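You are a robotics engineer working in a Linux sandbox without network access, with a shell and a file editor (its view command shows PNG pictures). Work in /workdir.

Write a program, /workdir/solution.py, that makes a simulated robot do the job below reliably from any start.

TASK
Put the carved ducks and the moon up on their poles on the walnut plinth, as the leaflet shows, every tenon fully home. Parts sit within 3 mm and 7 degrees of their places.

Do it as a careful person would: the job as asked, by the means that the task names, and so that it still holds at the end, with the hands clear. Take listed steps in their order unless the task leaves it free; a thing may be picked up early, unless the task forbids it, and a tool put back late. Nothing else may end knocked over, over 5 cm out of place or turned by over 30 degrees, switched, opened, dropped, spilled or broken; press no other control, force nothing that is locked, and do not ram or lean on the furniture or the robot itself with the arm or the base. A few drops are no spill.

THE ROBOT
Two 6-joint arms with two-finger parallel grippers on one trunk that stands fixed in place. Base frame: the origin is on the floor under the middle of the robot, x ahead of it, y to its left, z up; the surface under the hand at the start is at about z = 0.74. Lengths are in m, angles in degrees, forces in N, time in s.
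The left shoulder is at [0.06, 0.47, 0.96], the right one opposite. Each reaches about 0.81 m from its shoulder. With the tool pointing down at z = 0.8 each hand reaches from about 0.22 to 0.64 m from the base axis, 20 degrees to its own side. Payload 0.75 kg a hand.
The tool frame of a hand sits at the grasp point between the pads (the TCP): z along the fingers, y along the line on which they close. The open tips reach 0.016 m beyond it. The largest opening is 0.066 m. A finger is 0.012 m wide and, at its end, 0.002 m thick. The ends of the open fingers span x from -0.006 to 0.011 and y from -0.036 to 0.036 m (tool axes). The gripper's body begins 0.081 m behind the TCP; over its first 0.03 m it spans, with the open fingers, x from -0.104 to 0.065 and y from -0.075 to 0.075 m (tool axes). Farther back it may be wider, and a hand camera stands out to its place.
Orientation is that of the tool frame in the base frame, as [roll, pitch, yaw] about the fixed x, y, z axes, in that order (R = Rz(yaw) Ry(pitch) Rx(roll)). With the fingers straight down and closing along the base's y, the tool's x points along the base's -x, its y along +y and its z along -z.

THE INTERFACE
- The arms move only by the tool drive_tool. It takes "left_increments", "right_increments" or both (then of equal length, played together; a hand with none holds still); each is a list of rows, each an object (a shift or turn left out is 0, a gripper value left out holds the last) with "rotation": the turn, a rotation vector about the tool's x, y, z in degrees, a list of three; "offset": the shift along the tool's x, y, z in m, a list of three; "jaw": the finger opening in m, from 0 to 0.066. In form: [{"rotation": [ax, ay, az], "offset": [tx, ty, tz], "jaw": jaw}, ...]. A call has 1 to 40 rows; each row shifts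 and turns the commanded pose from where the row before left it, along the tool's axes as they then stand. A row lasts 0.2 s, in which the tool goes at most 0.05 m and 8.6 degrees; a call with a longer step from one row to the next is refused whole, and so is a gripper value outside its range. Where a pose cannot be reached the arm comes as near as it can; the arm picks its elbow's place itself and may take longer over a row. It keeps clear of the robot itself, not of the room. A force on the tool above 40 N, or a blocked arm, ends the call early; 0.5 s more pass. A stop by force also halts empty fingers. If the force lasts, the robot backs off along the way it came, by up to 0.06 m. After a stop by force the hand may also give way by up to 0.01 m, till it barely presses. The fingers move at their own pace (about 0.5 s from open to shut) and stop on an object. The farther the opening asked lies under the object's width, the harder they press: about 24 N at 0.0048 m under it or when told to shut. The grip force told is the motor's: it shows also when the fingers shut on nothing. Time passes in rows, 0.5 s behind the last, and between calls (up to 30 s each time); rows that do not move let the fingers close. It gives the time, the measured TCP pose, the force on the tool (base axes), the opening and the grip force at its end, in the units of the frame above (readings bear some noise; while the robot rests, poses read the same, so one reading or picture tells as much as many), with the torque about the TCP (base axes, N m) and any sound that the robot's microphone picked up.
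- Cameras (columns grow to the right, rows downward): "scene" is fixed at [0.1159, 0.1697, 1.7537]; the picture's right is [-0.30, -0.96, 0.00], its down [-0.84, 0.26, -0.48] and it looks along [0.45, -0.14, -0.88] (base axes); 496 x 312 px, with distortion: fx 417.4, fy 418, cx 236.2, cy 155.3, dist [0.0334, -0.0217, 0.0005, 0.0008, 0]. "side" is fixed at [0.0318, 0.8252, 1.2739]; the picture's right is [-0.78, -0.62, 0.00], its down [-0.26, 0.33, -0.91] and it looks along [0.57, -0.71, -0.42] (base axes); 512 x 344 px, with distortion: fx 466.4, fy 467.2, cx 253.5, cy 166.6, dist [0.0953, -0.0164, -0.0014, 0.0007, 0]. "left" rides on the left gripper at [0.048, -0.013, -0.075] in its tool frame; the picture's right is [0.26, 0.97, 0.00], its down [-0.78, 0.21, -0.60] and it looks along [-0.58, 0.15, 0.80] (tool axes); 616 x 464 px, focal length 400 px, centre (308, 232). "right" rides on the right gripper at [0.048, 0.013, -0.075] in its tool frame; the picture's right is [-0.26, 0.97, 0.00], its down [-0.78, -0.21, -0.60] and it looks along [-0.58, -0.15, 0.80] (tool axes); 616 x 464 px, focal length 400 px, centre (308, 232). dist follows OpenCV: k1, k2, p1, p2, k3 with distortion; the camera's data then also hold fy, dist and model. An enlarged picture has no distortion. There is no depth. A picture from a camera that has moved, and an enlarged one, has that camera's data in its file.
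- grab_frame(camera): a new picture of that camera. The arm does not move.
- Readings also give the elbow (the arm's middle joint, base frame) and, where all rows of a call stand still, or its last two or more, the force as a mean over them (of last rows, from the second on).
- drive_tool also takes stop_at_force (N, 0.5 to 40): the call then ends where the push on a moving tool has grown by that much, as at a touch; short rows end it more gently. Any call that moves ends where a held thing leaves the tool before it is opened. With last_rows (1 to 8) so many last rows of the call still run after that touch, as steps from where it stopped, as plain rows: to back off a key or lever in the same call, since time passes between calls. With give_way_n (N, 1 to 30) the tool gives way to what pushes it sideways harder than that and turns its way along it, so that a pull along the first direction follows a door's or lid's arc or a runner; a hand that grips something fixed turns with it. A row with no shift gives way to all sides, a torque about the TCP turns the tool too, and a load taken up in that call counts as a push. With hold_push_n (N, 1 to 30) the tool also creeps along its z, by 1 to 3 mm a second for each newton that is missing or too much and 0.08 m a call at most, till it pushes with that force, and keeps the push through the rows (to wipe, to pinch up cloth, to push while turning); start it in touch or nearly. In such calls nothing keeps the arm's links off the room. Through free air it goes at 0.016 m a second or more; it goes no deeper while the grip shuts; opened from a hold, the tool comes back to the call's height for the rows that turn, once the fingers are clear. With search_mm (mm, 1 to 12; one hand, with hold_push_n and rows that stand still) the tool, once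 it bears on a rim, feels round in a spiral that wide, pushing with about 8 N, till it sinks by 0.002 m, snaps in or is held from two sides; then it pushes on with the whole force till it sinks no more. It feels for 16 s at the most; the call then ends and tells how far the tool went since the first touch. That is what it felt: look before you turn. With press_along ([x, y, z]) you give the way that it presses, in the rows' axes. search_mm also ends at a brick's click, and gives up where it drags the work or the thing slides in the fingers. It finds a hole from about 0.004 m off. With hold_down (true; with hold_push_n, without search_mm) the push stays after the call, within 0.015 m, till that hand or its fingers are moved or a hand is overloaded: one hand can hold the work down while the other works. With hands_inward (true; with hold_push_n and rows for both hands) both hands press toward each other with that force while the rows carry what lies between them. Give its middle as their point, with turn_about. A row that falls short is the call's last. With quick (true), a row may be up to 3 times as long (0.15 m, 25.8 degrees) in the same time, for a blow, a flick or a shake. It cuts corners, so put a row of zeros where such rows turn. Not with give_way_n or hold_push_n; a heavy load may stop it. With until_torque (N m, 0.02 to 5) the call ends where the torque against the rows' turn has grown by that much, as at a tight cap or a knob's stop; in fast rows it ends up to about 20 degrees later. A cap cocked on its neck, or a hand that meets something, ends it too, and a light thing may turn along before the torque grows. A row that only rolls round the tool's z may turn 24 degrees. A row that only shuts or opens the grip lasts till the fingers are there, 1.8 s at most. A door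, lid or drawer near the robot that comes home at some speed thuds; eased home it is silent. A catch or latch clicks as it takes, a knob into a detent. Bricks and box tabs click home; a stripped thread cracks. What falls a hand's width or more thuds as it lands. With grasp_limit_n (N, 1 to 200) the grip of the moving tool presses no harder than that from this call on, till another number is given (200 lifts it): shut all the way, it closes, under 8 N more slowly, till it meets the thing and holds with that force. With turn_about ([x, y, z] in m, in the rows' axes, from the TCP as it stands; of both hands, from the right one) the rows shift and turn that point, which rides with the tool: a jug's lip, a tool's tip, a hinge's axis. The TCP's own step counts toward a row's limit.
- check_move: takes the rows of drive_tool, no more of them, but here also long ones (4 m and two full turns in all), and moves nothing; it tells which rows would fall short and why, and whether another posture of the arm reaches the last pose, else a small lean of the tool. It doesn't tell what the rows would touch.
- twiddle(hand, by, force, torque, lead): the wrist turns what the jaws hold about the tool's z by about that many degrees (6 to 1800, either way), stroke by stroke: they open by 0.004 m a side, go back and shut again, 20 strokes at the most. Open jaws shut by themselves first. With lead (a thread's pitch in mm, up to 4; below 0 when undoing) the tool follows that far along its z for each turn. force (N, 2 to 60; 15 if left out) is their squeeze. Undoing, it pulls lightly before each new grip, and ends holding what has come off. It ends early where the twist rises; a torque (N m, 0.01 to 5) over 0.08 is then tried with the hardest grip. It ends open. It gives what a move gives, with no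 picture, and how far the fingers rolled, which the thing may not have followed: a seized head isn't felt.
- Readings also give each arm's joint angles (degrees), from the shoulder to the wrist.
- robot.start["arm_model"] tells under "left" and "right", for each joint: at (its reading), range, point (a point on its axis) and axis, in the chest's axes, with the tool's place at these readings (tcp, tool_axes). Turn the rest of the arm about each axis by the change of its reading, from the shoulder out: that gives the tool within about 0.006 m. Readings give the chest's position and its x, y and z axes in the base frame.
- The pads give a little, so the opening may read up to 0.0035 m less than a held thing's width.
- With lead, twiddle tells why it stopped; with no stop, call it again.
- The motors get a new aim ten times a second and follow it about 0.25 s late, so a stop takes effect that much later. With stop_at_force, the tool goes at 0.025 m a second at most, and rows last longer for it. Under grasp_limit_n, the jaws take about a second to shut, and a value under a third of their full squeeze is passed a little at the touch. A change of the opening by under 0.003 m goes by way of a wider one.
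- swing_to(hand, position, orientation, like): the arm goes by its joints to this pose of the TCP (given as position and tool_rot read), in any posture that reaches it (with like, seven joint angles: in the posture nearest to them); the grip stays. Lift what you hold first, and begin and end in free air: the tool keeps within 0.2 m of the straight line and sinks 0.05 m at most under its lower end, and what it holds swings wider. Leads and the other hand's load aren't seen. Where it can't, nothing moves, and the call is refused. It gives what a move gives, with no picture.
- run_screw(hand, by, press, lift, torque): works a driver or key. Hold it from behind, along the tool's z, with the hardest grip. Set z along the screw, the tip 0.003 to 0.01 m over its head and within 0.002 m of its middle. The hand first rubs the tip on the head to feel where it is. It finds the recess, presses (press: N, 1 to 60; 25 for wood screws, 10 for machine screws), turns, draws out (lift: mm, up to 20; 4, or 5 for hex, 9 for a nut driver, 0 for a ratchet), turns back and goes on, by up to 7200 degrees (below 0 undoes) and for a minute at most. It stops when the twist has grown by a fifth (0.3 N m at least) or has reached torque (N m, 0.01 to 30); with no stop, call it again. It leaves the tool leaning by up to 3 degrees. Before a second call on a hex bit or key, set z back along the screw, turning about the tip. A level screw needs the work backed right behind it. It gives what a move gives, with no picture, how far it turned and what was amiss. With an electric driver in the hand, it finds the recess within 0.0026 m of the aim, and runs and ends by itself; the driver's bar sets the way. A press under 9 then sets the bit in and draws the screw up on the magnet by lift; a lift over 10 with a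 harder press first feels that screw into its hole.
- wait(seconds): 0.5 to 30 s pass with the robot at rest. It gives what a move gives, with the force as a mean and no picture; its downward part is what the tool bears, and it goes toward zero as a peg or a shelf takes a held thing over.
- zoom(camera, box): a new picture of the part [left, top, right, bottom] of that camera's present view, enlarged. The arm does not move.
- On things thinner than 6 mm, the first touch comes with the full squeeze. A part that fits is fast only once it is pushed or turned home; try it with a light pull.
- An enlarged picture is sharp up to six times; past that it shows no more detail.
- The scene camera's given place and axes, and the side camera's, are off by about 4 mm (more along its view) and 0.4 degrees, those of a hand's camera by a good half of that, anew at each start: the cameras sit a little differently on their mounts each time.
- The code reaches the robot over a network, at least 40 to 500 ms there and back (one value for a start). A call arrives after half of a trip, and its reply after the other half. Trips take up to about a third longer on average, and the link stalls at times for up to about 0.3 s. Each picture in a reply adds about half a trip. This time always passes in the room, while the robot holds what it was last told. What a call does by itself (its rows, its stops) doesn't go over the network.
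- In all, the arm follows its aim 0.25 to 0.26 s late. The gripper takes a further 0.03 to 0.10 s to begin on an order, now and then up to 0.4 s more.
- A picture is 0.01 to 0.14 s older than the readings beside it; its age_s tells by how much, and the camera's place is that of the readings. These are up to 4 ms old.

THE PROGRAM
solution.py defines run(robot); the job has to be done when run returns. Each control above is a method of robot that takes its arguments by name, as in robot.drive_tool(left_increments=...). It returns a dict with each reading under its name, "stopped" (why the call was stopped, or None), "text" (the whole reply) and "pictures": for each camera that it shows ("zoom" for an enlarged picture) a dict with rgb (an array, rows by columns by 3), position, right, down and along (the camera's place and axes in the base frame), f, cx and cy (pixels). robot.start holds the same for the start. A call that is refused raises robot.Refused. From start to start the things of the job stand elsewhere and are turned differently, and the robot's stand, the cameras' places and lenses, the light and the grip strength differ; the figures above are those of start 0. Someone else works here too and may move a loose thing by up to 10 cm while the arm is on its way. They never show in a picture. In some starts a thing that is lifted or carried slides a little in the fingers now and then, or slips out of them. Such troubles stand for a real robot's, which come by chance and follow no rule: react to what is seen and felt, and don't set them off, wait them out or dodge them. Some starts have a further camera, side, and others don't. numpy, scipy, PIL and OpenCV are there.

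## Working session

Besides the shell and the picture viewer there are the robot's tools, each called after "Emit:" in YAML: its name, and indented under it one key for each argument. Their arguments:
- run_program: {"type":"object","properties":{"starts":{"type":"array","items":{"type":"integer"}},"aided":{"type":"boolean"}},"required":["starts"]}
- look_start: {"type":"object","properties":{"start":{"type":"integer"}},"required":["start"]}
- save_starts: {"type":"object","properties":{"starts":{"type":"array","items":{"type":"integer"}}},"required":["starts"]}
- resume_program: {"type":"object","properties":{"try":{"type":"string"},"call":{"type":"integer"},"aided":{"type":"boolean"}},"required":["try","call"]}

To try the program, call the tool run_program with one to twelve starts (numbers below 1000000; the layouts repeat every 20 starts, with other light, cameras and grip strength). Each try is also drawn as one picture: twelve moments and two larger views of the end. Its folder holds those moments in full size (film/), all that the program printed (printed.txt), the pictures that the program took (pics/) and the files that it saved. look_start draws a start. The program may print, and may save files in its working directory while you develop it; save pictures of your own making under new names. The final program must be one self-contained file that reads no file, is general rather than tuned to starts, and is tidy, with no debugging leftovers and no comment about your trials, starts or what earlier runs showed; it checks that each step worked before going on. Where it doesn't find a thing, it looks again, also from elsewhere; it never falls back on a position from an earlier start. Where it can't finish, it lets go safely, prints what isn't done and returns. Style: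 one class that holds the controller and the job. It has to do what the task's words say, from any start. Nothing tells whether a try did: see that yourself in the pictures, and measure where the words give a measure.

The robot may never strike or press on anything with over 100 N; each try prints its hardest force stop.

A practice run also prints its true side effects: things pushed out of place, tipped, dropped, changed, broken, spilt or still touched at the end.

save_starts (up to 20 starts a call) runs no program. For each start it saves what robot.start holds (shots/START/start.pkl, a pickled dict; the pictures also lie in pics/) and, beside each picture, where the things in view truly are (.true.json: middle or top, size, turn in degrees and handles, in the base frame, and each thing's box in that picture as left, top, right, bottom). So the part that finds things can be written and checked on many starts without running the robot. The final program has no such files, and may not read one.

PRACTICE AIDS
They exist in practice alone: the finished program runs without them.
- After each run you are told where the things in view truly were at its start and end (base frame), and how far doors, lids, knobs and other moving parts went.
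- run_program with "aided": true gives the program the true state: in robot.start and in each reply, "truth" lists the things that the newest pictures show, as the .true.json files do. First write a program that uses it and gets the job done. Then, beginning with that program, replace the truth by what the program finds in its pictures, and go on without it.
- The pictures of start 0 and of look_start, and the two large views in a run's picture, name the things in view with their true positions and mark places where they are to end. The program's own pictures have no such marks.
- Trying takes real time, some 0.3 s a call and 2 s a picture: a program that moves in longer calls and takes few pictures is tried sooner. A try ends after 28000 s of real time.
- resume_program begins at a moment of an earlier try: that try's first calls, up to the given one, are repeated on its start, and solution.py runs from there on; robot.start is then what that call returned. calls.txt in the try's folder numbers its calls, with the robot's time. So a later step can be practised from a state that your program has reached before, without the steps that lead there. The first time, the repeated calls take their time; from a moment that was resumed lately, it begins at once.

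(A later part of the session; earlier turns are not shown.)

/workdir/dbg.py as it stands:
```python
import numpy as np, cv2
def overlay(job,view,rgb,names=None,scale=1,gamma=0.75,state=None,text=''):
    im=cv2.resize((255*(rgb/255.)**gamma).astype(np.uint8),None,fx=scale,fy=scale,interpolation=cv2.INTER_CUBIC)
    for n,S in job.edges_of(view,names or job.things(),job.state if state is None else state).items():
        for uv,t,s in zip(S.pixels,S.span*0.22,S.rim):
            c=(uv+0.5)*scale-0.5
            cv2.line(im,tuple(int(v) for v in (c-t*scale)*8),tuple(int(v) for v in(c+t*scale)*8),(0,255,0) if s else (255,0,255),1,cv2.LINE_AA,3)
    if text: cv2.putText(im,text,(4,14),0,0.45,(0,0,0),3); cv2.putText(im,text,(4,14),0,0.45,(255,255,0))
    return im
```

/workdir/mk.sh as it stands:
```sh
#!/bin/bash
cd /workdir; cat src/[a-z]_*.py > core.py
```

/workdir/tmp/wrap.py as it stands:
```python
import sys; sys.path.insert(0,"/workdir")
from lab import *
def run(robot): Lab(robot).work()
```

View /workdir/tmp/a.png

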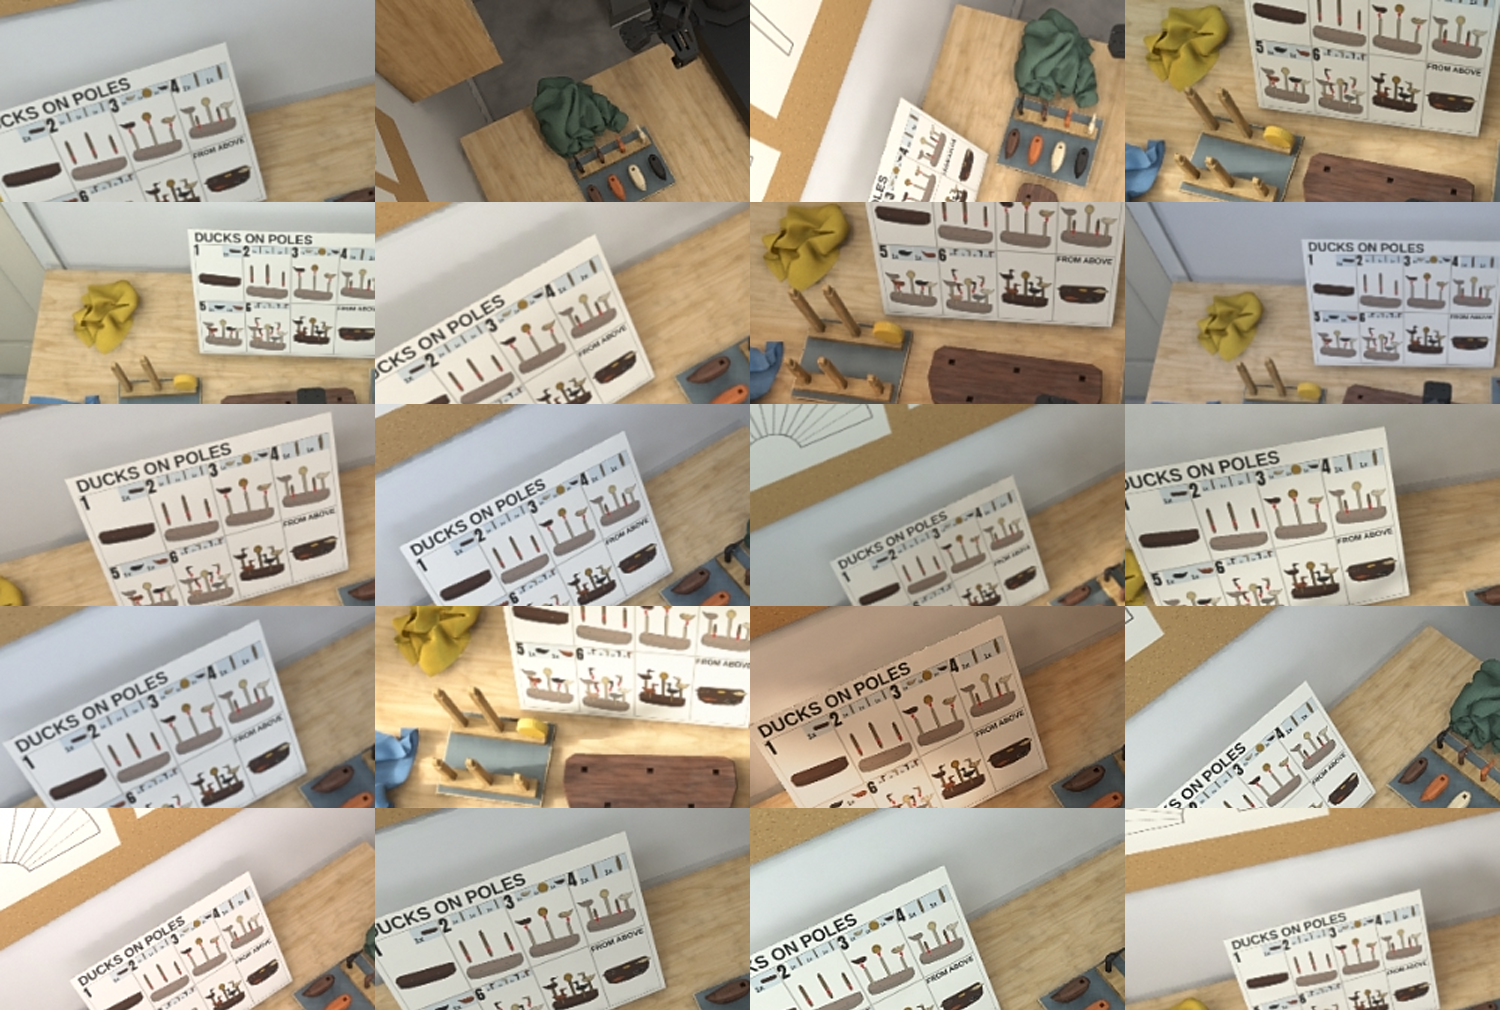

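```bash
cd /workdir && ./mk.sh; wc -l src/*.py core.py && cat src/h_job.py
```

```text
   151 src/a_geometry.py
   199 src/b_shapes.py
   124 src/b_tkinds.py
    99 src/c_vision.py
   300 src/d_filter.py
   173 src/e_motion.py
   108 src/e_plan.py
   149 src/e_route.py
   192 src/f_search.py
   255 src/g_hands.py
    93 src/h_job.py
  1843 core.py
  3686 total
    # ------------------------------------------------------------ the job

    def withdraw(self, hand):
        """Brings a hand clear of everything and parks it."""
        name = self.held(hand)
        with suppress(Setback):
            if name in BASES:
                self.stand(name, 3, 3)
                self.let_go(hand)
            elif name and gap_between([(self.frames[name].form, self.place(name))], self.obstacles(hand)) < 0.005:
                self.glide(hand, shifted(self.place(hand), UP * LIFT))
        for way in (self.place(hand)[:3, 2] * -BACK_OFF, UP * 0.06, UP * 0.06):
            with suppress(Setback):
                return self.park(hand)
            with suppress(Setback):
                self.glide(hand, shifted(self.place(hand), way))

    def recover(self, name, afresh):
        """After a setback, frees the hands and finds out anew where a thing is, and all that it needs."""
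        for hand in sorted(HANDS, key=lambda hand: self.held(hand) is not None):
            self.withdraw(hand)
        hand = self.holder(name)
        if hand and (afresh or self.missing([name], [hand])):
            self.lay_aside(name)
        for base in BASES:
            self.confirm(base)
        if name in SEATS:
            self.confirm(SEATS[name][0])
            self.confirm(name)

    def confirm(self, name):
        """Finds anew a thing that no hand holds; if it has left its seat, also what it stood on."""
        was_seated = self.is_seated(name)
        if not self.holder(name) and not self.find(name):
            print(f'The {name} was not found.')
        if was_seated and not self.is_seated(name):
            self.confirm(SEATS[name][0])

    def persist(self, step, name, tries=7):
        """Does a step; after a setback it recovers and tries again, a little differently each time."""
        for tried in range(tries):
            self.whim = min(tried, 3) * 0.5
            try:
                if tried and step != self.survey:
                    self.recover(name, tried % 3 == 0)
                return step(*[name] * (name in SEATS))
            except (Setback, self.robot.Refused, np.linalg.LinAlgError) as setback:
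                print(f'Setback: {setback}.')
        raise Setback(f'all tries with the {name} failed')

    def undone(self):
        return [name for name in SEATS if not self.is_seated(name) or self.base_of(name) != 'plinth']

    def review(self):
        """Looks the finished work over from the front; a part on top that is in place vouches for those below."""
        middle = carry(self.place('plinth'), UP * 0.11)
        tops = [name for name in SEATS if all(support != name for support, _ in SEATS.values())]
        self.withdraw('right')
        self.watch('left', middle, list(SEATS), 25, 0.35)
        doubtful = self.missing(tops, ['left', *self.fixed], middle, 0.17)
        self.withdraw('left')
        for name in doubtful:
            self.confirm(name)
        for name in filter(self.is_seated, tops):
            off, centre = inverse(self.home_of(name)) @ self.place(name), self.frames[name].form.centre
            if np.linalg.norm(carry(off, centre) - centre) > 3 * MM or np.linalg.norm(turn_of(off)) > 7 * DEG:
                self.attach(name, 'table')

    def return_board(self):
        self.slide_board(self.place('board')[:3, 3] - 0.9 * self.board_drawn)

    def work(self):
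        try:
            self.persist(self.survey, 'plinth', 3)
            for _ in range(3):
                for name in self.undone():
                    self.persist(self.install, name)
                self.persist(self.return_board, 'board', 2)
                self.persist(self.review, 'plinth', 2)
                if not self.undone():
                    break
        except Setback as setback:
            print(f'Stopping: {setback}.')
        for hand in HANDS:
            self.withdraw(hand)
            if self.held(hand):
                with suppress(Setback):
                    self.lay_aside(self.held(hand))
        print(f'Not done: {", ".join(self.undone())}.' if self.undone() else 'All parts are home.')


def run(robot):
    DuckJob(robot).work()
```

```bash
cd /workdir && cat lab.py && cat wrap.py && cat mk.sh
```

```text
"development harness: logs pictures, overlays and filter snapshots"
import sys,os,pickle,time,copy,traceback,resource
from core import *
import core
from dbg import overlay
np.set_printoptions(precision=2,suppress=True,linewidth=200)
U=np.array([1000,1000,1000,1/DEG,1/DEG,1/DEG])
def KINDS():
    k={name: pole_kind(length) for name, length in POLE_LENGTHS.items()} | {'moon': moon_kind(), 'board': board_kind()}
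    for piece, kind in (('body', body_kind()), ('head', head_kind())): k |= {f'{wood} {piece}': kind for wood in WOODS}
    return k
def short(n): return n.replace(' pole','P').replace(' body','B').replace(' head','H')
class Enough(BaseException): pass
class Tap:
    def __init__(s,robot): s.robot=robot; s.start=robot.start; s.Refused=robot.Refused; s.n=0; s.pic=None; s.truth=robot.start.get('truth'); s.texts=open('replies.txt','w')
    def __getattr__(s,name):
        def f(**kw):
            r=getattr(s.robot,name)(**kw); s.n+=1
            if name=='zoom': s.pic=r['pictures']['zoom']
            else: s.texts.write(f"#{s.n} {name} {[(k,v) for k,v in kw.items() if 'incr' not in k]}\n{r['text']}\n"); s.texts.flush()
            if r.get('truth'): s.truth=r['truth']
            return r
        return f
class Lab(DuckJob):
    quiet=True
    def __init__(s,robot):
        s.times=[]; s.k=0; s.t0=time.time(); s.notes=open('notes.txt','w'); os.makedirs('ov',exist_ok=True); os.makedirs('snap',exist_ok=True)
        super().__init__(Tap(robot))
    def note(s,*a): print(f'[{s.robot.n}]',*a,file=s.notes,flush=True)
    def say(s,*a): s.note(*a); print(f'[{s.robot.n}]',*a)
    def snapshot(s):
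        return dict(frames={n:(f.parent,f.base.copy(),f.at) for n,f in s.frames.items()},state=s.state.copy(),cov=s.cov.copy(),reply={k:v for k,v in s.reply.items() if k not in('pictures','arm_model','truth')},angles=dict(s.angles),aim=dict(s.aim))
    def picture(s,*a,**k):
        v=super().picture(*a,**k); v.pic=s.robot.pic; v.k=s.k; s.k+=1; v.n=s.robot.n; return v
    def study(s,view,*a,**k):
        before=s.snapshot(); t=time.time(); r=super().study(view,*a,**k); t=time.time()-t
        s.note(f'pic {view.k} {view.camera} f{view.f:.0f} {t:.1f}s',' '.join(f"{short(n)}:{v*100:.0f}" for n,v in r.items()))
        im=overlay(s,view,view.pic['rgb'],text=f'{view.k} [{view.n}] {view.camera}')
        cv2.imwrite(f'ov/{view.k:03d}.jpg',im[...,::-1],[1,92])
        pickle.dump(dict(before=before,after=s.snapshot(),camera=view.camera,pic=dict(view.pic,rgb=cv2.imencode('.png',view.pic['rgb'])[1]),shares=r),open(f'snap/{view.k:03d}.pkl','wb'))
        return r
    def measure(s,view,names):
        r=super().measure(view,names)
        if len(names)==1 and not s.holder(names[0]) in HANDS or names[0] in HANDS: s.note('measure',view.k,view.camera,{n:round(float(v),2) for n,v in r.items()})
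        return r
    def take_in(s,reply):
        r=super().take_in(reply); s.data=getattr(s,'data',[]); return r
    def drive(s,h,*a,**k):
        try: super().drive(h,*a,**k)
        finally:
            r=s.reply
            pickle.dump(dict(n=s.robot.n,h=h,aim=s.aim[h],q=s.angles[h],F=r[h+'_contact_force'],T=r[h+'_torque'],ok=not r['stopped'],k=k,w=r[h+'_grip_width'],t=r['time_s']),open('data.pkl','ab'))
            if r['stopped'] or 'out of reach' in r['text']: s.say('STOP',r['stopped'],[l for l in r['text'].split('\n') if 'out of reach' in l])
            snd=[l for l in r['text'].split('\n') if 'sound' in l or 'heard' in l or 'microph' in l]
            if snd: s.say(snd)
    def ft(s,h): return np.array(s.reply[h+'_contact_force']),np.array(s.reply[h+'_torque']),s.opening(h)*1000,s.reply[h+'_finger_force']
    def tw(s,a,b): return twist_of(inverse(s.place(b) if isinstance(b,str) else b)@(s.place(a) if isinstance(a,str) else a))*U
    def sd(s,a,b): return np.sqrt(np.abs(np.diag(s.doubt(a,b))))*U
    def keep(s,tag,loud=True,**extra):
        os.makedirs('ck',exist_ok=True)
        d={k:v for k,v in vars(s).items() if k not in('robot','notes','data','views','kinds')}; d['reply']={k:v for k,v in s.reply.items() if k not in('pictures','arm_model','truth')}
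        pickle.dump((s.robot.n,d,extra),open(f'ck/{tag}.pkl','wb')); (s.say if loud else s.note)('checkpoint',tag)
    @classmethod
    def resume(cls,robot,run,tag):
        from glob import glob
        a=str(run).split('_'); f=sorted(glob(f'/workdir/runs/{int(a[0]):03d}_*start'+(a[1] if len(a)>1 else '*')+f'/ck/{tag}.pkl'))[0]
        n,d,extra=pickle.load(open(f,'rb')); s=cls.__new__(cls); vars(s).update(d); s.robot=Tap(robot); s.robot.n=n
        s.notes=open('notes.txt','w'); os.makedirs('ov',exist_ok=True); os.makedirs('snap',exist_ok=True); s.extra=extra; s.views=[]; s.kinds=KINDS(); [setattr(s.frames[n],'form',k.form) for n,k in s.kinds.items()]; s.data=[]; s.leeway=0; s.strays=getattr(s,'strays',set())
        s.take_in(s.robot.wait(seconds=0.5)); return s
    def route(s,n):
        t=time.time(); r=super().route(n)
        if r is None: s.say('NO GRIP',n); return r
        w=r.start; T=(s.place(n)@w.hold.pose)
        s.note('route',n,f'{time.time()-t:.1f}s cost {r.cost:.1f}',w.hand,w.hold.point,T[:3,2],*(('->',r.taker.hand,r.taker.hold.point) if r.taker else ())); return r
    def grasp(s,n,h,g):
        s.note('grasp',n,h); s.G=g
        super().grasp(n,h,g); s.note('shut',s.tw(h,s.place(n)@g.pose),*s.ft(h))
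    def take(s,n,h,g):
        super().take(n,h,g); s.note('in hand',s.tw(n,s.place(h)@inverse(g.pose)),s.sd(n,h),*s.ft(h)[2:])
    def mount(s,n,twin):
        s.cur=(n,twin); s.note('mount',n); s.keep('m_'+n.replace(' ','_'),False)
        try: super().mount(n,twin)
        finally: s.cur=None
        s.note('seated',s.tw(n,s.place(SEATS[n][0])@SEATS[n][1]))
    def rel(s,tag):
        if getattr(s,'cur',None) and s.holder(s.cur[0]):
            n,tw=s.cur; s.note('  ',tag,s.tw(s.place(n)@inverse(tw),s.place(SEATS[n][0])@SEATS[n][1]),*((s.sd(n,SEATS[n][0]),) if tag=='see' else s.ft(s.holder(n))[:1]))
    def see(s,*a,**k): super().see(*a,**k); s.rel('see')
    def glide(s,*a,**k): r=super().glide(*a,**k); s.rel('glide'); return r
    def settle(s,*a,**k): r=super().settle(*a,**k); s.rel('settle'); return r
    def find(s,n):
        s.note('FIND',n); k=s.k; r=super().find(n); (s.say if n in SEATS and s.frames[n].parent=='table' else s.note)('found',n,r,s.frames[n].parent,s.middle(n)*1000,'z',s.place(n)[:3,2],'pics',s.k-k); return r
    def rake(s,n):
        a=s.middle(n); s.keep(f'r_{s.robot.n}',False); super().rake(n); s.say('raked',n,a*1000,'->',s.middle(n)*1000)
    def rake_stroke(s,n):
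        w,sh=super().rake_stroke(n); s.say('stroke',w.hand,w.tool[:3,2],sh*1000); return w,sh
    def check_home(s,n):
        r=super().check_home(n); s.note('home',n,r,s.tw(n,s.place(SEATS[n][0])@SEATS[n][1])); return r
    def guard(s,f,tag,*a):
        t=s.reply['time_s']; s.note('=====',tag,*a,f't={t:.0f}')
        if t>s.limit or s.fails>=s.most: raise Enough()
        try: f(*a)
        except Enough: raise
        except Exception as e:
            s.fails+=1; tb=traceback.extract_tb(e.__traceback__); s.say(f't={s.reply["time_s"]:.0f} FAIL',tag,*a,repr(e),'<'.join(f'{x.name}:{x.lineno}' for x in tb[::-1] if 'core.py' in x.filename)); raise
        finally: s.times.append((short(a[0]) if a else tag,round(s.reply['time_s']-t)))
    limit,most,fails=3000,8,0
    def install(s,n): s.keep('i_'+n.replace(' ','_')+f'_{s.fails}',False); s.guard(super().install,'install',n)
    def survey(s): s.guard(super().survey,'survey')
    def review(s): s.guard(super().review,'review')
    def return_board(s): s.guard(super().return_board,'return')
    def recover(s,*a): s.guard(super().recover,'recover',*a)
    def work(s):
        try: super().work()
        except Enough: print('ENOUGH; undone',s.undone())
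        finally: print(' '.join(f'{n}:{t}' for n,t in s.times),f'real {time.time()-s.t0:.0f} cpu {time.process_time():.0f} MB {resource.getrusage(0).ru_maxrss//1000}')
    def recall(s,n,sh): s.note('RECALL',n,round(float(sh),2)); r=super().recall(n,sh); s.note('recall',n,round(float(r),2)); return r
def start_no(robot):
    for st in range(200):
        f=f'/workdir/shots/{st}/start.pkl'
        if os.path.exists(f) and np.allclose(pickle.load(open(f,'rb'))['pictures']['scene']['position'],robot.start['pictures']['scene']['position']): return st

class DropTap(Tap):
    "lets a held part fall in mid-travel, once for each chosen part"
    armed=None
    def drive_tool(s,**kw):
        call=Tap.__getattr__(s,'drive_tool'); (key,rows),=kw.items()
        if s.armed is None or len(rows)<6: return call(**kw)
        share,width=s.armed; s.armed=None; k=min(int(share*len(rows)),len(rows)-1); rows=[dict(r) for r in rows[:k+3]]; rows[k]['jaw']=min(width+.012,.066)
        call(**{key:rows}); r=dict(call(**{key:[{'jaw':0.}]})); r['stopped']='dropped on purpose'; return r
class Dropper(Lab):
    limit,most=5200,24
    def __init__(s,robot):
        super().__init__(robot); s.robot=DropTap(robot); s.lost=set()
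        g=s.g=np.random.default_rng(int(abs(robot.start['pictures']['scene']['position'][0])*1e6)); pick=lambda p,n:[str(m) for m in g.choice([m for m in SEATS if p in m],n,replace=False)]
        s.plan={m:(int(g.integers(2)) if 'pole' not in m and m!='moon' else 0,g.choice([g.uniform(.15,.9),g.uniform(.6,1)])) for m in pick('pole',1)+pick('body',1)+pick('head',2)+pick('moon',int(g.random()<.6))}
        s.say('plan',{short(m):(a,round(float(b),2)) for m,(a,b) in s.plan.items()})
    def travel(s,h,goal,*a,**k):
        n=s.held(h)
        if n in s.plan:
            skip,share=s.plan[n]
            if skip: s.plan[n]=(skip-1,share)
            else: del s.plan[n]; s.robot.armed=(share,s.opening(h))
        try: super().travel(h,goal,*a,**k)
        finally: s.robot.armed=None
    def undone(s): return [n for n in super().undone() if not {n,SEATS[n][0],SEATS.get(SEATS[n][0],[0])[0]}&s.lost]
    def persist(s,step,name,tries=4):
        if step==s.install and name not in s.undone(): return
        try: super().persist(step,name,tries)
        except Setback:
            if step!=s.install: raise
            s.say('GIVEN UP',name); s.lost.add(name)
            for h in HANDS:
                s.withdraw(h)
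                if s.held(h): s.lay_aside(s.held(h))
import sys
sys.path.insert(0,'/workdir')
from lab import *
def run(robot):
    Lab(robot).work()
#!/bin/bash
cd /workdir; cat src/[a-z]_*.py > core.py
```

```bash
cd /workdir && cat src/a_geometry.py src/b_shapes.py
```

```text
"""Puts the carved ducks and the moon up on their poles on the walnut plinth.

Edge models of all things are fitted to the camera pictures.  One Kalman filter joins these fits
and so follows the things, the cameras, the arms' joint errors and each part's seat in the fingers.
"""
from contextlib import suppress
from functools import lru_cache
from itertools import permutations, product
from types import SimpleNamespace as Record

import cv2
import numpy as np
from numpy.lib.stride_tricks import sliding_window_view
from scipy.optimize import linear_sum_assignment
from scipy.spatial import ConvexHull
from scipy.spatial.transform import Rotation

MM = 0.001
DEG = np.pi / 180
UP = np.array([0.0, 0.0, 1.0])
TABLE_HEIGHT = 0.74


# ---------------------------------------------------------------- rigid motions

def turn(vector):
    return cv2.Rodrigues(np.asarray(vector, float))[0]


def turn_of(matrix):
    return Rotation.from_matrix(matrix[:3, :3]).as_rotvec()


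def pose(rotation=None, position=(0, 0, 0)):
    matrix = np.eye(4)
    if rotation is not None:
        matrix[:3, :3] = rotation
    matrix[:3, 3] = position
    return matrix


def spot(x=0, y=0, z=0, yaw=0):
    """An upright pose, given in millimetres and degrees."""
    return pose(turn(UP * yaw * DEG), np.array([x, y, z]) * MM)


def inverse(matrix):
    return pose(matrix[:3, :3].T, -matrix[:3, :3].T @ matrix[:3, 3])


def carry(matrix, points):
    return np.asarray(points) @ matrix[:3, :3].T + matrix[:3, 3]


def nudge(twist):
    return pose(turn(twist[3:]), twist[:3])


def twist_of(matrix):
    return np.r_[matrix[:3, 3], turn_of(matrix)]


def shifted(matrix, offset):
    return pose(matrix[:3, :3], matrix[:3, 3] + offset)


def adjoint(matrix):
    rotation, result = matrix[:3, :3], np.zeros((6, 6))
    result[:3, :3] = result[3:, 3:] = rotation
    result[:3, 3:] = np.cross(matrix[:3, 3], rotation.T).T
    return result


def spread(millimetres, degrees):
    """The covariance of a pose; each argument is one deviation or one for each axis."""
    return np.diag(np.r_[np.ones(3) * millimetres * MM, np.ones(3) * degrees * DEG] ** 2)


def unit(vectors):
    return vectors / (np.linalg.norm(vectors, axis=-1, keepdims=True) + 1e-12)


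def line(start, end, step=0.02, swing=5 * DEG):
    """The poses along the straight way from start (left out) to end."""
    shift, rotation = end[:3, 3] - start[:3, 3], turn_of(inverse(start) @ end)
    count = int(np.ceil(max(np.linalg.norm(shift) / step, np.linalg.norm(rotation) / swing, 1e-6)))
    return [pose(start[:3, :3] @ turn(rotation * share), start[:3, 3] + shift * share)
            for share in np.arange(1, count + 1) / count]


def attitude(heading, tilt, lean=0, roll=0):
    """Fingers tilted from straight down toward a heading, with the camera on their underside."""
    return (turn(UP * heading * DEG) @ turn([0, np.pi - tilt * DEG, 0])
            @ turn([lean * DEG, 0, 0]) @ turn(UP * roll * DEG))


# ---------------------------------------------------------------- the arms

HANDS = {'left': -1, 'right': 1}
OTHER = {'left': 'right', 'right': 'left'}
UPPER_ARM, ELBOW_BEND, FOREARM, HAND_LENGTH = np.hypot(0.3, 0.06), np.arctan2(0.06, 0.3), 0.3, 0.2
JOINT_RANGE = np.array([[-175, 175], [-104, 70], [2, 178], [-175, 175], [-105, 126], [-175, 175]]) * DEG
OPEN = 0.066


def shoulder_of(hand):
    return np.array([0.06, -0.47 * HANDS[hand], 0.96])


def arm_links(hand, joints):
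    """The poses of upper arm, forearm and tool, and the joints' axes as twists."""
    side, pitch = HANDS[hand], np.array([0.0, 1.0, 0.0])
    waist = turn(UP * side * joints[0])
    upper = pose(waist @ turn(pitch * (joints[1] + ELBOW_BEND)), shoulder_of(hand))
    fore = pose(waist @ turn(pitch * (joints[1] + joints[2])) @ turn(UP * side * joints[3]),
                carry(upper, UP * UPPER_ARM))
    wrist = carry(fore, UP * FOREARM)
    rotation = fore[:3, :3] @ turn(pitch * joints[4]) @ turn(UP * side * joints[5])
    axes = np.array([UP * side, waist[:, 1], waist[:, 1], fore[:3, 2] * side, fore[:3, 1], rotation[:, 2] * side])
    points = np.array([upper[:3, 3], upper[:3, 3], fore[:3, 3], wrist, wrist, wrist])
    return Record(upper=upper, fore=fore, tool=pose(rotation, wrist + rotation[:, 2] * HAND_LENGTH),
                  axes=np.c_[np.cross(points, axes), axes].T)


def posture(hand, tool):
    """The joint angles that bring the hand to this pose with the wrist bent the usual way, or None."""
    side, wrist = HANDS[hand], carry(tool, -UP * HAND_LENGTH) - shoulder_of(hand)
    cosine = (wrist @ wrist - UPPER_ARM ** 2 - FOREARM ** 2) / (2 * UPPER_ARM * FOREARM)
    if abs(cosine) >= 1:
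        return None
    heading, bend = np.arctan2(wrist[1], wrist[0]), np.arccos(cosine)
    rise = (np.arctan2(np.hypot(wrist[0], wrist[1]), wrist[2])
            - np.arctan2(FOREARM * np.sin(bend), UPPER_ARM + FOREARM * cosine))
    rest = (turn(UP * heading) @ turn([0, rise + bend, 0])).T @ tool[:3, :3]
    joints = np.array([side * heading, rise - ELBOW_BEND, bend + ELBOW_BEND, side * np.arctan2(rest[1, 2], rest[0, 2]),
                       np.arccos(np.clip(rest[2, 2], -1, 1)), side * np.arctan2(rest[2, 1], -rest[2, 0])])
    return joints if np.all((joints > JOINT_RANGE[:, 0]) & (joints < JOINT_RANGE[:, 1])) else None


def ease_of(joints):
    """About in degrees, how far an arm is from being stretched out, from its stops and from a straight wrist."""
    stops = np.minimum(joints - JOINT_RANGE[:, 0], JOINT_RANGE[:, 1] - joints) / DEG
    return min(*(stops - [8, 2, 8, 8, 8, 8]) * [1, 2, 1, 1, 1, 1], (joints[2] - ELBOW_BEND) / DEG - 14,
               joints[4] / DEG - 14)


def camera_pose(picture):
    left, _, right = np.linalg.svd(np.c_[picture['right'], picture['down'], picture['along']])
    return pose(left @ right, picture['position'])


# ---------------------------------------------------------------- shapes (drawn in millimetres)

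def shape(solids, outlines=(), step=3.0, crease=35):
    """Convex solids and lines on level faces, cut into short edges that know their two faces."""
    solids = [np.asarray(points, float) * MM for points in solids]
    planes, edges = [], []
    for owner, points in enumerate(solids):
        hull = ConvexHull(points)
        faces = hull.equations
        planes.append(faces[np.unique(np.round(faces * [1, 1, 1, 100], 3), axis=0, return_index=True)[1]])
        edges += [(*points[np.delete(hull.simplices[i], k)], faces[i, :3], faces[j, :3], owner)
                  for i, near in enumerate(hull.neighbors) for k, j in enumerate(near)
                  if j > i and faces[i, :3] @ faces[j, :3] < 0.9999]
    for points, facing in outlines:
        edges += [(a * MM, b * MM, UP * facing, UP * facing, -1) for a, b in zip(points, np.roll(points, 1, 0))]
    start, end, first, second, owners = map(np.array, zip(*edges))
    counts = np.maximum(np.round(np.linalg.norm(end - start, axis=1) / (step * MM)), 1).astype(int)
    index = np.repeat(np.arange(len(edges)), counts)
    span = ((end - start) / counts[:, None])[index]
    middle = start[index] + span * np.concatenate([np.arange(count) + 0.5 for count in counts])[:, None]
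    first, second, owners = first[index], second[index], owners[index]
    keep = np.ones(len(index), bool)
    for face, other in ((first, second), (second, first)):
        probe = middle + unit(face * (face * other).sum(1)[:, None] - other) * 0.6 * MM + face * 0.1 * MM
        for owner, faces in enumerate(planes):
            keep &= (depth_to(faces, probe) > 0) | (owners == owner) | (owners < 0)
    corners = np.vstack(solids)
    *centres, centre = [(points.min(0) + points.max(0)) / 2 for points in solids + [corners]]
    return Record(middle=middle[keep], span=span[keep], first=first[keep], second=second[keep],
                  crease=crease * DEG, drawn=owners[keep] < 0, planes=planes, corners=corners, points=np.r_[middle[keep], corners],
                  centre=centre, radius=np.linalg.norm(corners - centre, axis=1).max(), centres=np.array(centres),
                  radii=np.array([np.linalg.norm(p - c, axis=1).max() for p, c in zip(solids, centres)]))


def depth_to(planes, points):
    """How far points lie outside a convex solid, at the least; negative inside."""
    return (points @ planes[:, :3].T + planes[:, 3]).max(1)


def hidden_by(form, eye, points, margin):
    """Which points the shape hides from the eye; all in the shape's frame."""
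    rays = eye - points
    lengths = np.linalg.norm(rays, axis=1)
    rays = rays / lengths[:, None]
    offsets = form.centres[:, None] - points
    along = np.clip((offsets * rays).sum(2), 0, lengths)
    near = np.linalg.norm(offsets - along[..., None] * rays, axis=2) < form.radii[:, None] + margin
    hidden = np.zeros(len(points), bool)
    for planes, chosen in zip(form.planes, near):
        if chosen.any():
            rate = rays[chosen] @ planes[:, :3].T + 1e-12
            reach = (margin - points[chosen] @ planes[:, :3].T - planes[:, 3]) / rate
            enter = np.maximum(np.where(rate < 0, reach, -9).max(1), 0)
            leave = np.minimum(np.where(rate > 0, reach, 9).min(1), lengths[chosen])
            hidden[chosen] |= leave - enter > 0.8 * MM
    return hidden


def gap_between(ones, others, most=0.03):
    """The free room between two lists of shapes with their poses, counted up to the given length."""
    middles = [np.array([carry(where, form.centre) for form, where in side]) for side in (ones, others)]
    apart = (np.linalg.norm(middles[0][:, None] - middles[1], axis=2) - [form.radius for form, _ in others]).T
    for k, i in zip(*np.nonzero(apart - [form.radius for form, _ in ones] < most)):
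        into = inverse(others[k][1]) @ ones[i][1]
        for a, b, into in ((ones[i][0], others[k][0], into), (others[k][0], ones[i][0], inverse(into))):
            centres = carry(into, a.centres)
            near = [planes for planes in b.planes if (depth_to(planes, centres) - a.radii).min() < most]
            if not near:
                break
            points = carry(into, a.points)
            most = min(most, *(depth_to(planes, points).min() for planes in near))
    return most


def prism(outline, *heights):
    return np.array([[x, y, z] for z in heights for x, y in outline], float)


def oblong(half_x, half_y, x=0, y=0):
    return np.array([[-half_x, -half_y], [half_x, -half_y], [half_x, half_y], [-half_x, half_y]]) + [x, y]


def box(xs, ys, zs):
    return np.array(list(product(xs, ys, zs)), float)


def tenon(half, root, tip, x=0):
    shank = tip - 2 * np.sign(tip - root)
    return np.r_[prism(oblong(half, half, x), root, shank), prism(oblong(half - 1.5, half - 1.5, x), tip)]


PLINTH_TOP, RACK_TOP, RAIL_TOP, MAT_TOP = 37, 25, 23, 9
POLE_TENON, HEAD_TENON = 14, 12
HOLES = {'back left': (-115, 35), 'back middle': (0, 35), 'back right': (115, 35),
         'front left': (-72, -29), 'front right': (72, -29)}
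POLE_LENGTHS = {'shortest pole': 45, 'short pole': 70, 'middle pole': 95, 'long pole': 120, 'longest pole': 145}
RACK_SLOTS = list(product((-65, 0, 65), (-50, 50)))
BOARD_ROWS = (-96, -32, 32, 96)
BODY_MORTISE, MOON_CENTRE = 8.0, 23.25
NECK_SEAT = (28.8, 0, 28.1)


def plinth_shape():
    rim = np.array([[-133.8, 64.2], [129.4, 64.2], [147.4, 55.1], [152.2, 8.8], [139.1, -32.6], [99.9, -56.0],
                    [0.6, -63.8], [-93.6, -58.1], [-138.0, -35.8], [-152.0, 1.7], [-149.1, 53.7]])
    inward = unit(np.roll(rim, -1, 0) - rim)[:, ::-1] * [1, -1]
    mitre = inward + np.roll(inward, 1, 0)
    top = rim + 1.4 * mitre / (mitre * inward).sum(1)[:, None]
    return shape([np.r_[prism(rim, 0, PLINTH_TOP - 0.8), prism(top, PLINTH_TOP)]],
                 [(prism(oblong(5.15, 5.15, *hole), PLINTH_TOP), 1) for hole in HOLES.values()], step=7)


def rack_shape():
    return shape([prism(oblong(95, 80), 0, 8)] + [prism(oblong(85, 16, 0, y), 8, RACK_TOP) for y in (-50, 50)],
                 [(prism(oblong(92, 77), MAT_TOP), 1)], step=7)


def board_shape():
    return shape([prism(oblong(100, 127.5), 0, 8), prism(oblong(16, 115, 50), 8, RAIL_TOP)],
                 [(prism(oblong(97, 124.5), MAT_TOP), 1)], step=7)


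def clutter_shapes():
    """The room that is left to other things: beside the board, beside the rack and behind the plinth."""
    return {'board': shape([np.r_[box((112, 320), (-100, 150), (0, 25)), box((160, 280), (0, 130), [145])]], step=15),
            'rack': shape([box((-330, -135), (-160, 100), (0, 55))], step=15),
            'plinth': shape([np.r_[box((-380, 120), (160, 350), [0]), box((-380, 120), (260, 350), [280])]], step=25)}


def pole_shape(length):
    section = [(sx * x, sy * y) for sx, sy in product((-1, 1), repeat=2) for x, y in ((8, 5.5), (5.5, 8))]
    return shape([prism(section, 0, length), tenon(5, 0, -POLE_TENON), tenon(5, length, length + POLE_TENON)])


def moon_shape():
    radius, half = 25.75, 8.8
    foot = np.arccos(MOON_CENTRE / radius)
    return shape([[(r * np.sin(angle), side * y, MOON_CENTRE - r * np.cos(angle) if 0 < k < 26 else 0)
                   for k, angle in enumerate(np.linspace(foot, 2 * np.pi - foot, 27))
                   for side in (-1, 1) for r, y in ((radius - 2.3, half), (radius, half - 1.45))]],
                 [(prism(oblong(5.15, 5.15), 0), -1)])


def body_shape():
    """The breast points along x; the origin is the middle of the underside."""
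    ribs = [(45.7, 17.5, 5.4, 4.9), (38.7, 17.0, 12.7, 11.2), (30.7, 15.5, 15.9, 14.1), (18.6, 13.4, 18.0, 15.55),
            (2.6, 12.8, 17.7, 15.6), (-11.2, 12.8, 15.25, 14.15), (-24.2, 17.0, 10.6, 10.7), (-35.3, 25.5, 6.3, 6.3),
            (-45.3, 35.0, 1.9, 1.9)]
    section = [(0.38, 1), (0.8, 0.8), (1, 0.38), (1, -0.38), (0.8, -0.8), (0.38, -1)]
    rings = [[(x, side * y * half, np.clip(middle + z * height, 0, NECK_SEAT[2] if x > -30 else None))
              for y, z in section for side in (-1, 1)] for x, middle, height, half in ribs]
    return shape([np.vstack(rings[:-2]), np.vstack(rings[-3:-1]), np.vstack(rings[-2:])],
                 [(prism(oblong(4.15, 4.15, NECK_SEAT[0]), NECK_SEAT[2]), 1),
                  (prism(oblong(5.15, 5.15, BODY_MORTISE), 0), -1)], crease=55)


def head_shape():
    """The beak points along x; the origin is the root of the tenon."""
    def ring(corners, fullness):
        angles = (np.arange(corners) + 0.5) * 2 * np.pi / corners
        return zip(*(np.sign(v) * np.abs(v) ** fullness for v in (np.cos(angles), np.sin(angles))))

    neck = [[(x + radius * c, radius * s, z) for c, s in ring(8, 1)]
            for x, z, radius in ((0, 0, 7.1), (-3.1, 16.2, 6.5), (-3.1, 34, 6.6))]
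    skull = [(-12.1, 38.6, 3.0, 3.6), (-7.1, 38.7, 6.9, 8.5), (2.9, 39.6, 7.5, 9.6), (11.9, 40.2, 5.0, 5.9)]
    beak = [(11.9, 39.7, 4.4, 3.9), (22.2, 41.7, 3.9, 2.2), (33.0, 44.7, 2.0, 1.3)]
    lofts = [[(x, s * half, z + c * height) for x, z, half, height in ribs for c, s in ring(12, fullness)]
             for ribs, fullness in ((skull, 0.76), (beak, 0.67))]
    return shape([neck[0] + neck[1], neck[1] + neck[2], *lofts, tenon(4, 0, -HEAD_TENON)], crease=55)


@lru_cache(maxsize=None)
def finger_shape(opening):
    wedge = [(-1.2, 0.1, 16), (8.55, 0.1, 16), (-1.2, 2, 16), (8.55, 2, 16),
             (-22, 5.75, -45), (25.5, 5.75, -45), (-18, 28, -45), (21.3, 28, -45)]
    return shape([(np.array(wedge) + [0, opening / 2, 0]) * [1, side, 1] for side in (-1, 1)])


@lru_cache(maxsize=None)
def knuckle_shape(opening):
    profile = [(-24, -45), (-24, -68), (22, -68), (31, -56), (31, -47), (24, -41)]
    return shape([[(x, side * (opening / 2 + y), z) for x, z in profile for y in (5.5, 30)] for side in (-1, 1)],
                 step=8)


def trunk_shape():
    """The room that the arms leave to the robot's own body."""
    stand = np.r_[box((-150, 192), (-720, 720), (700, 860)), box((-150, 130), (-720, 720), [1000])]
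    return shape([stand, box((-150, 110), (-200, 200), (700, 1700))], step=200)


def wrist_shape(hand):
    barrel = [(42 * np.cos(angle), 42 * np.sin(angle)) for angle in np.arange(8) * np.pi / 4]
    return shape([np.r_[box((-16, 22), (-75, 75), [-66]), box((-24, 33), (-75, 75), [-92])],
                  box((-35, 30), (-20, 20), (-130, -82)), box((-110, -30), (-21, 21), (-135, -92)),
                  box((40, 69), np.array([-11, 11]) + 13 * HANDS[hand], (-92, -68)), prism(barrel, -125, -225)],
                 step=10)
```

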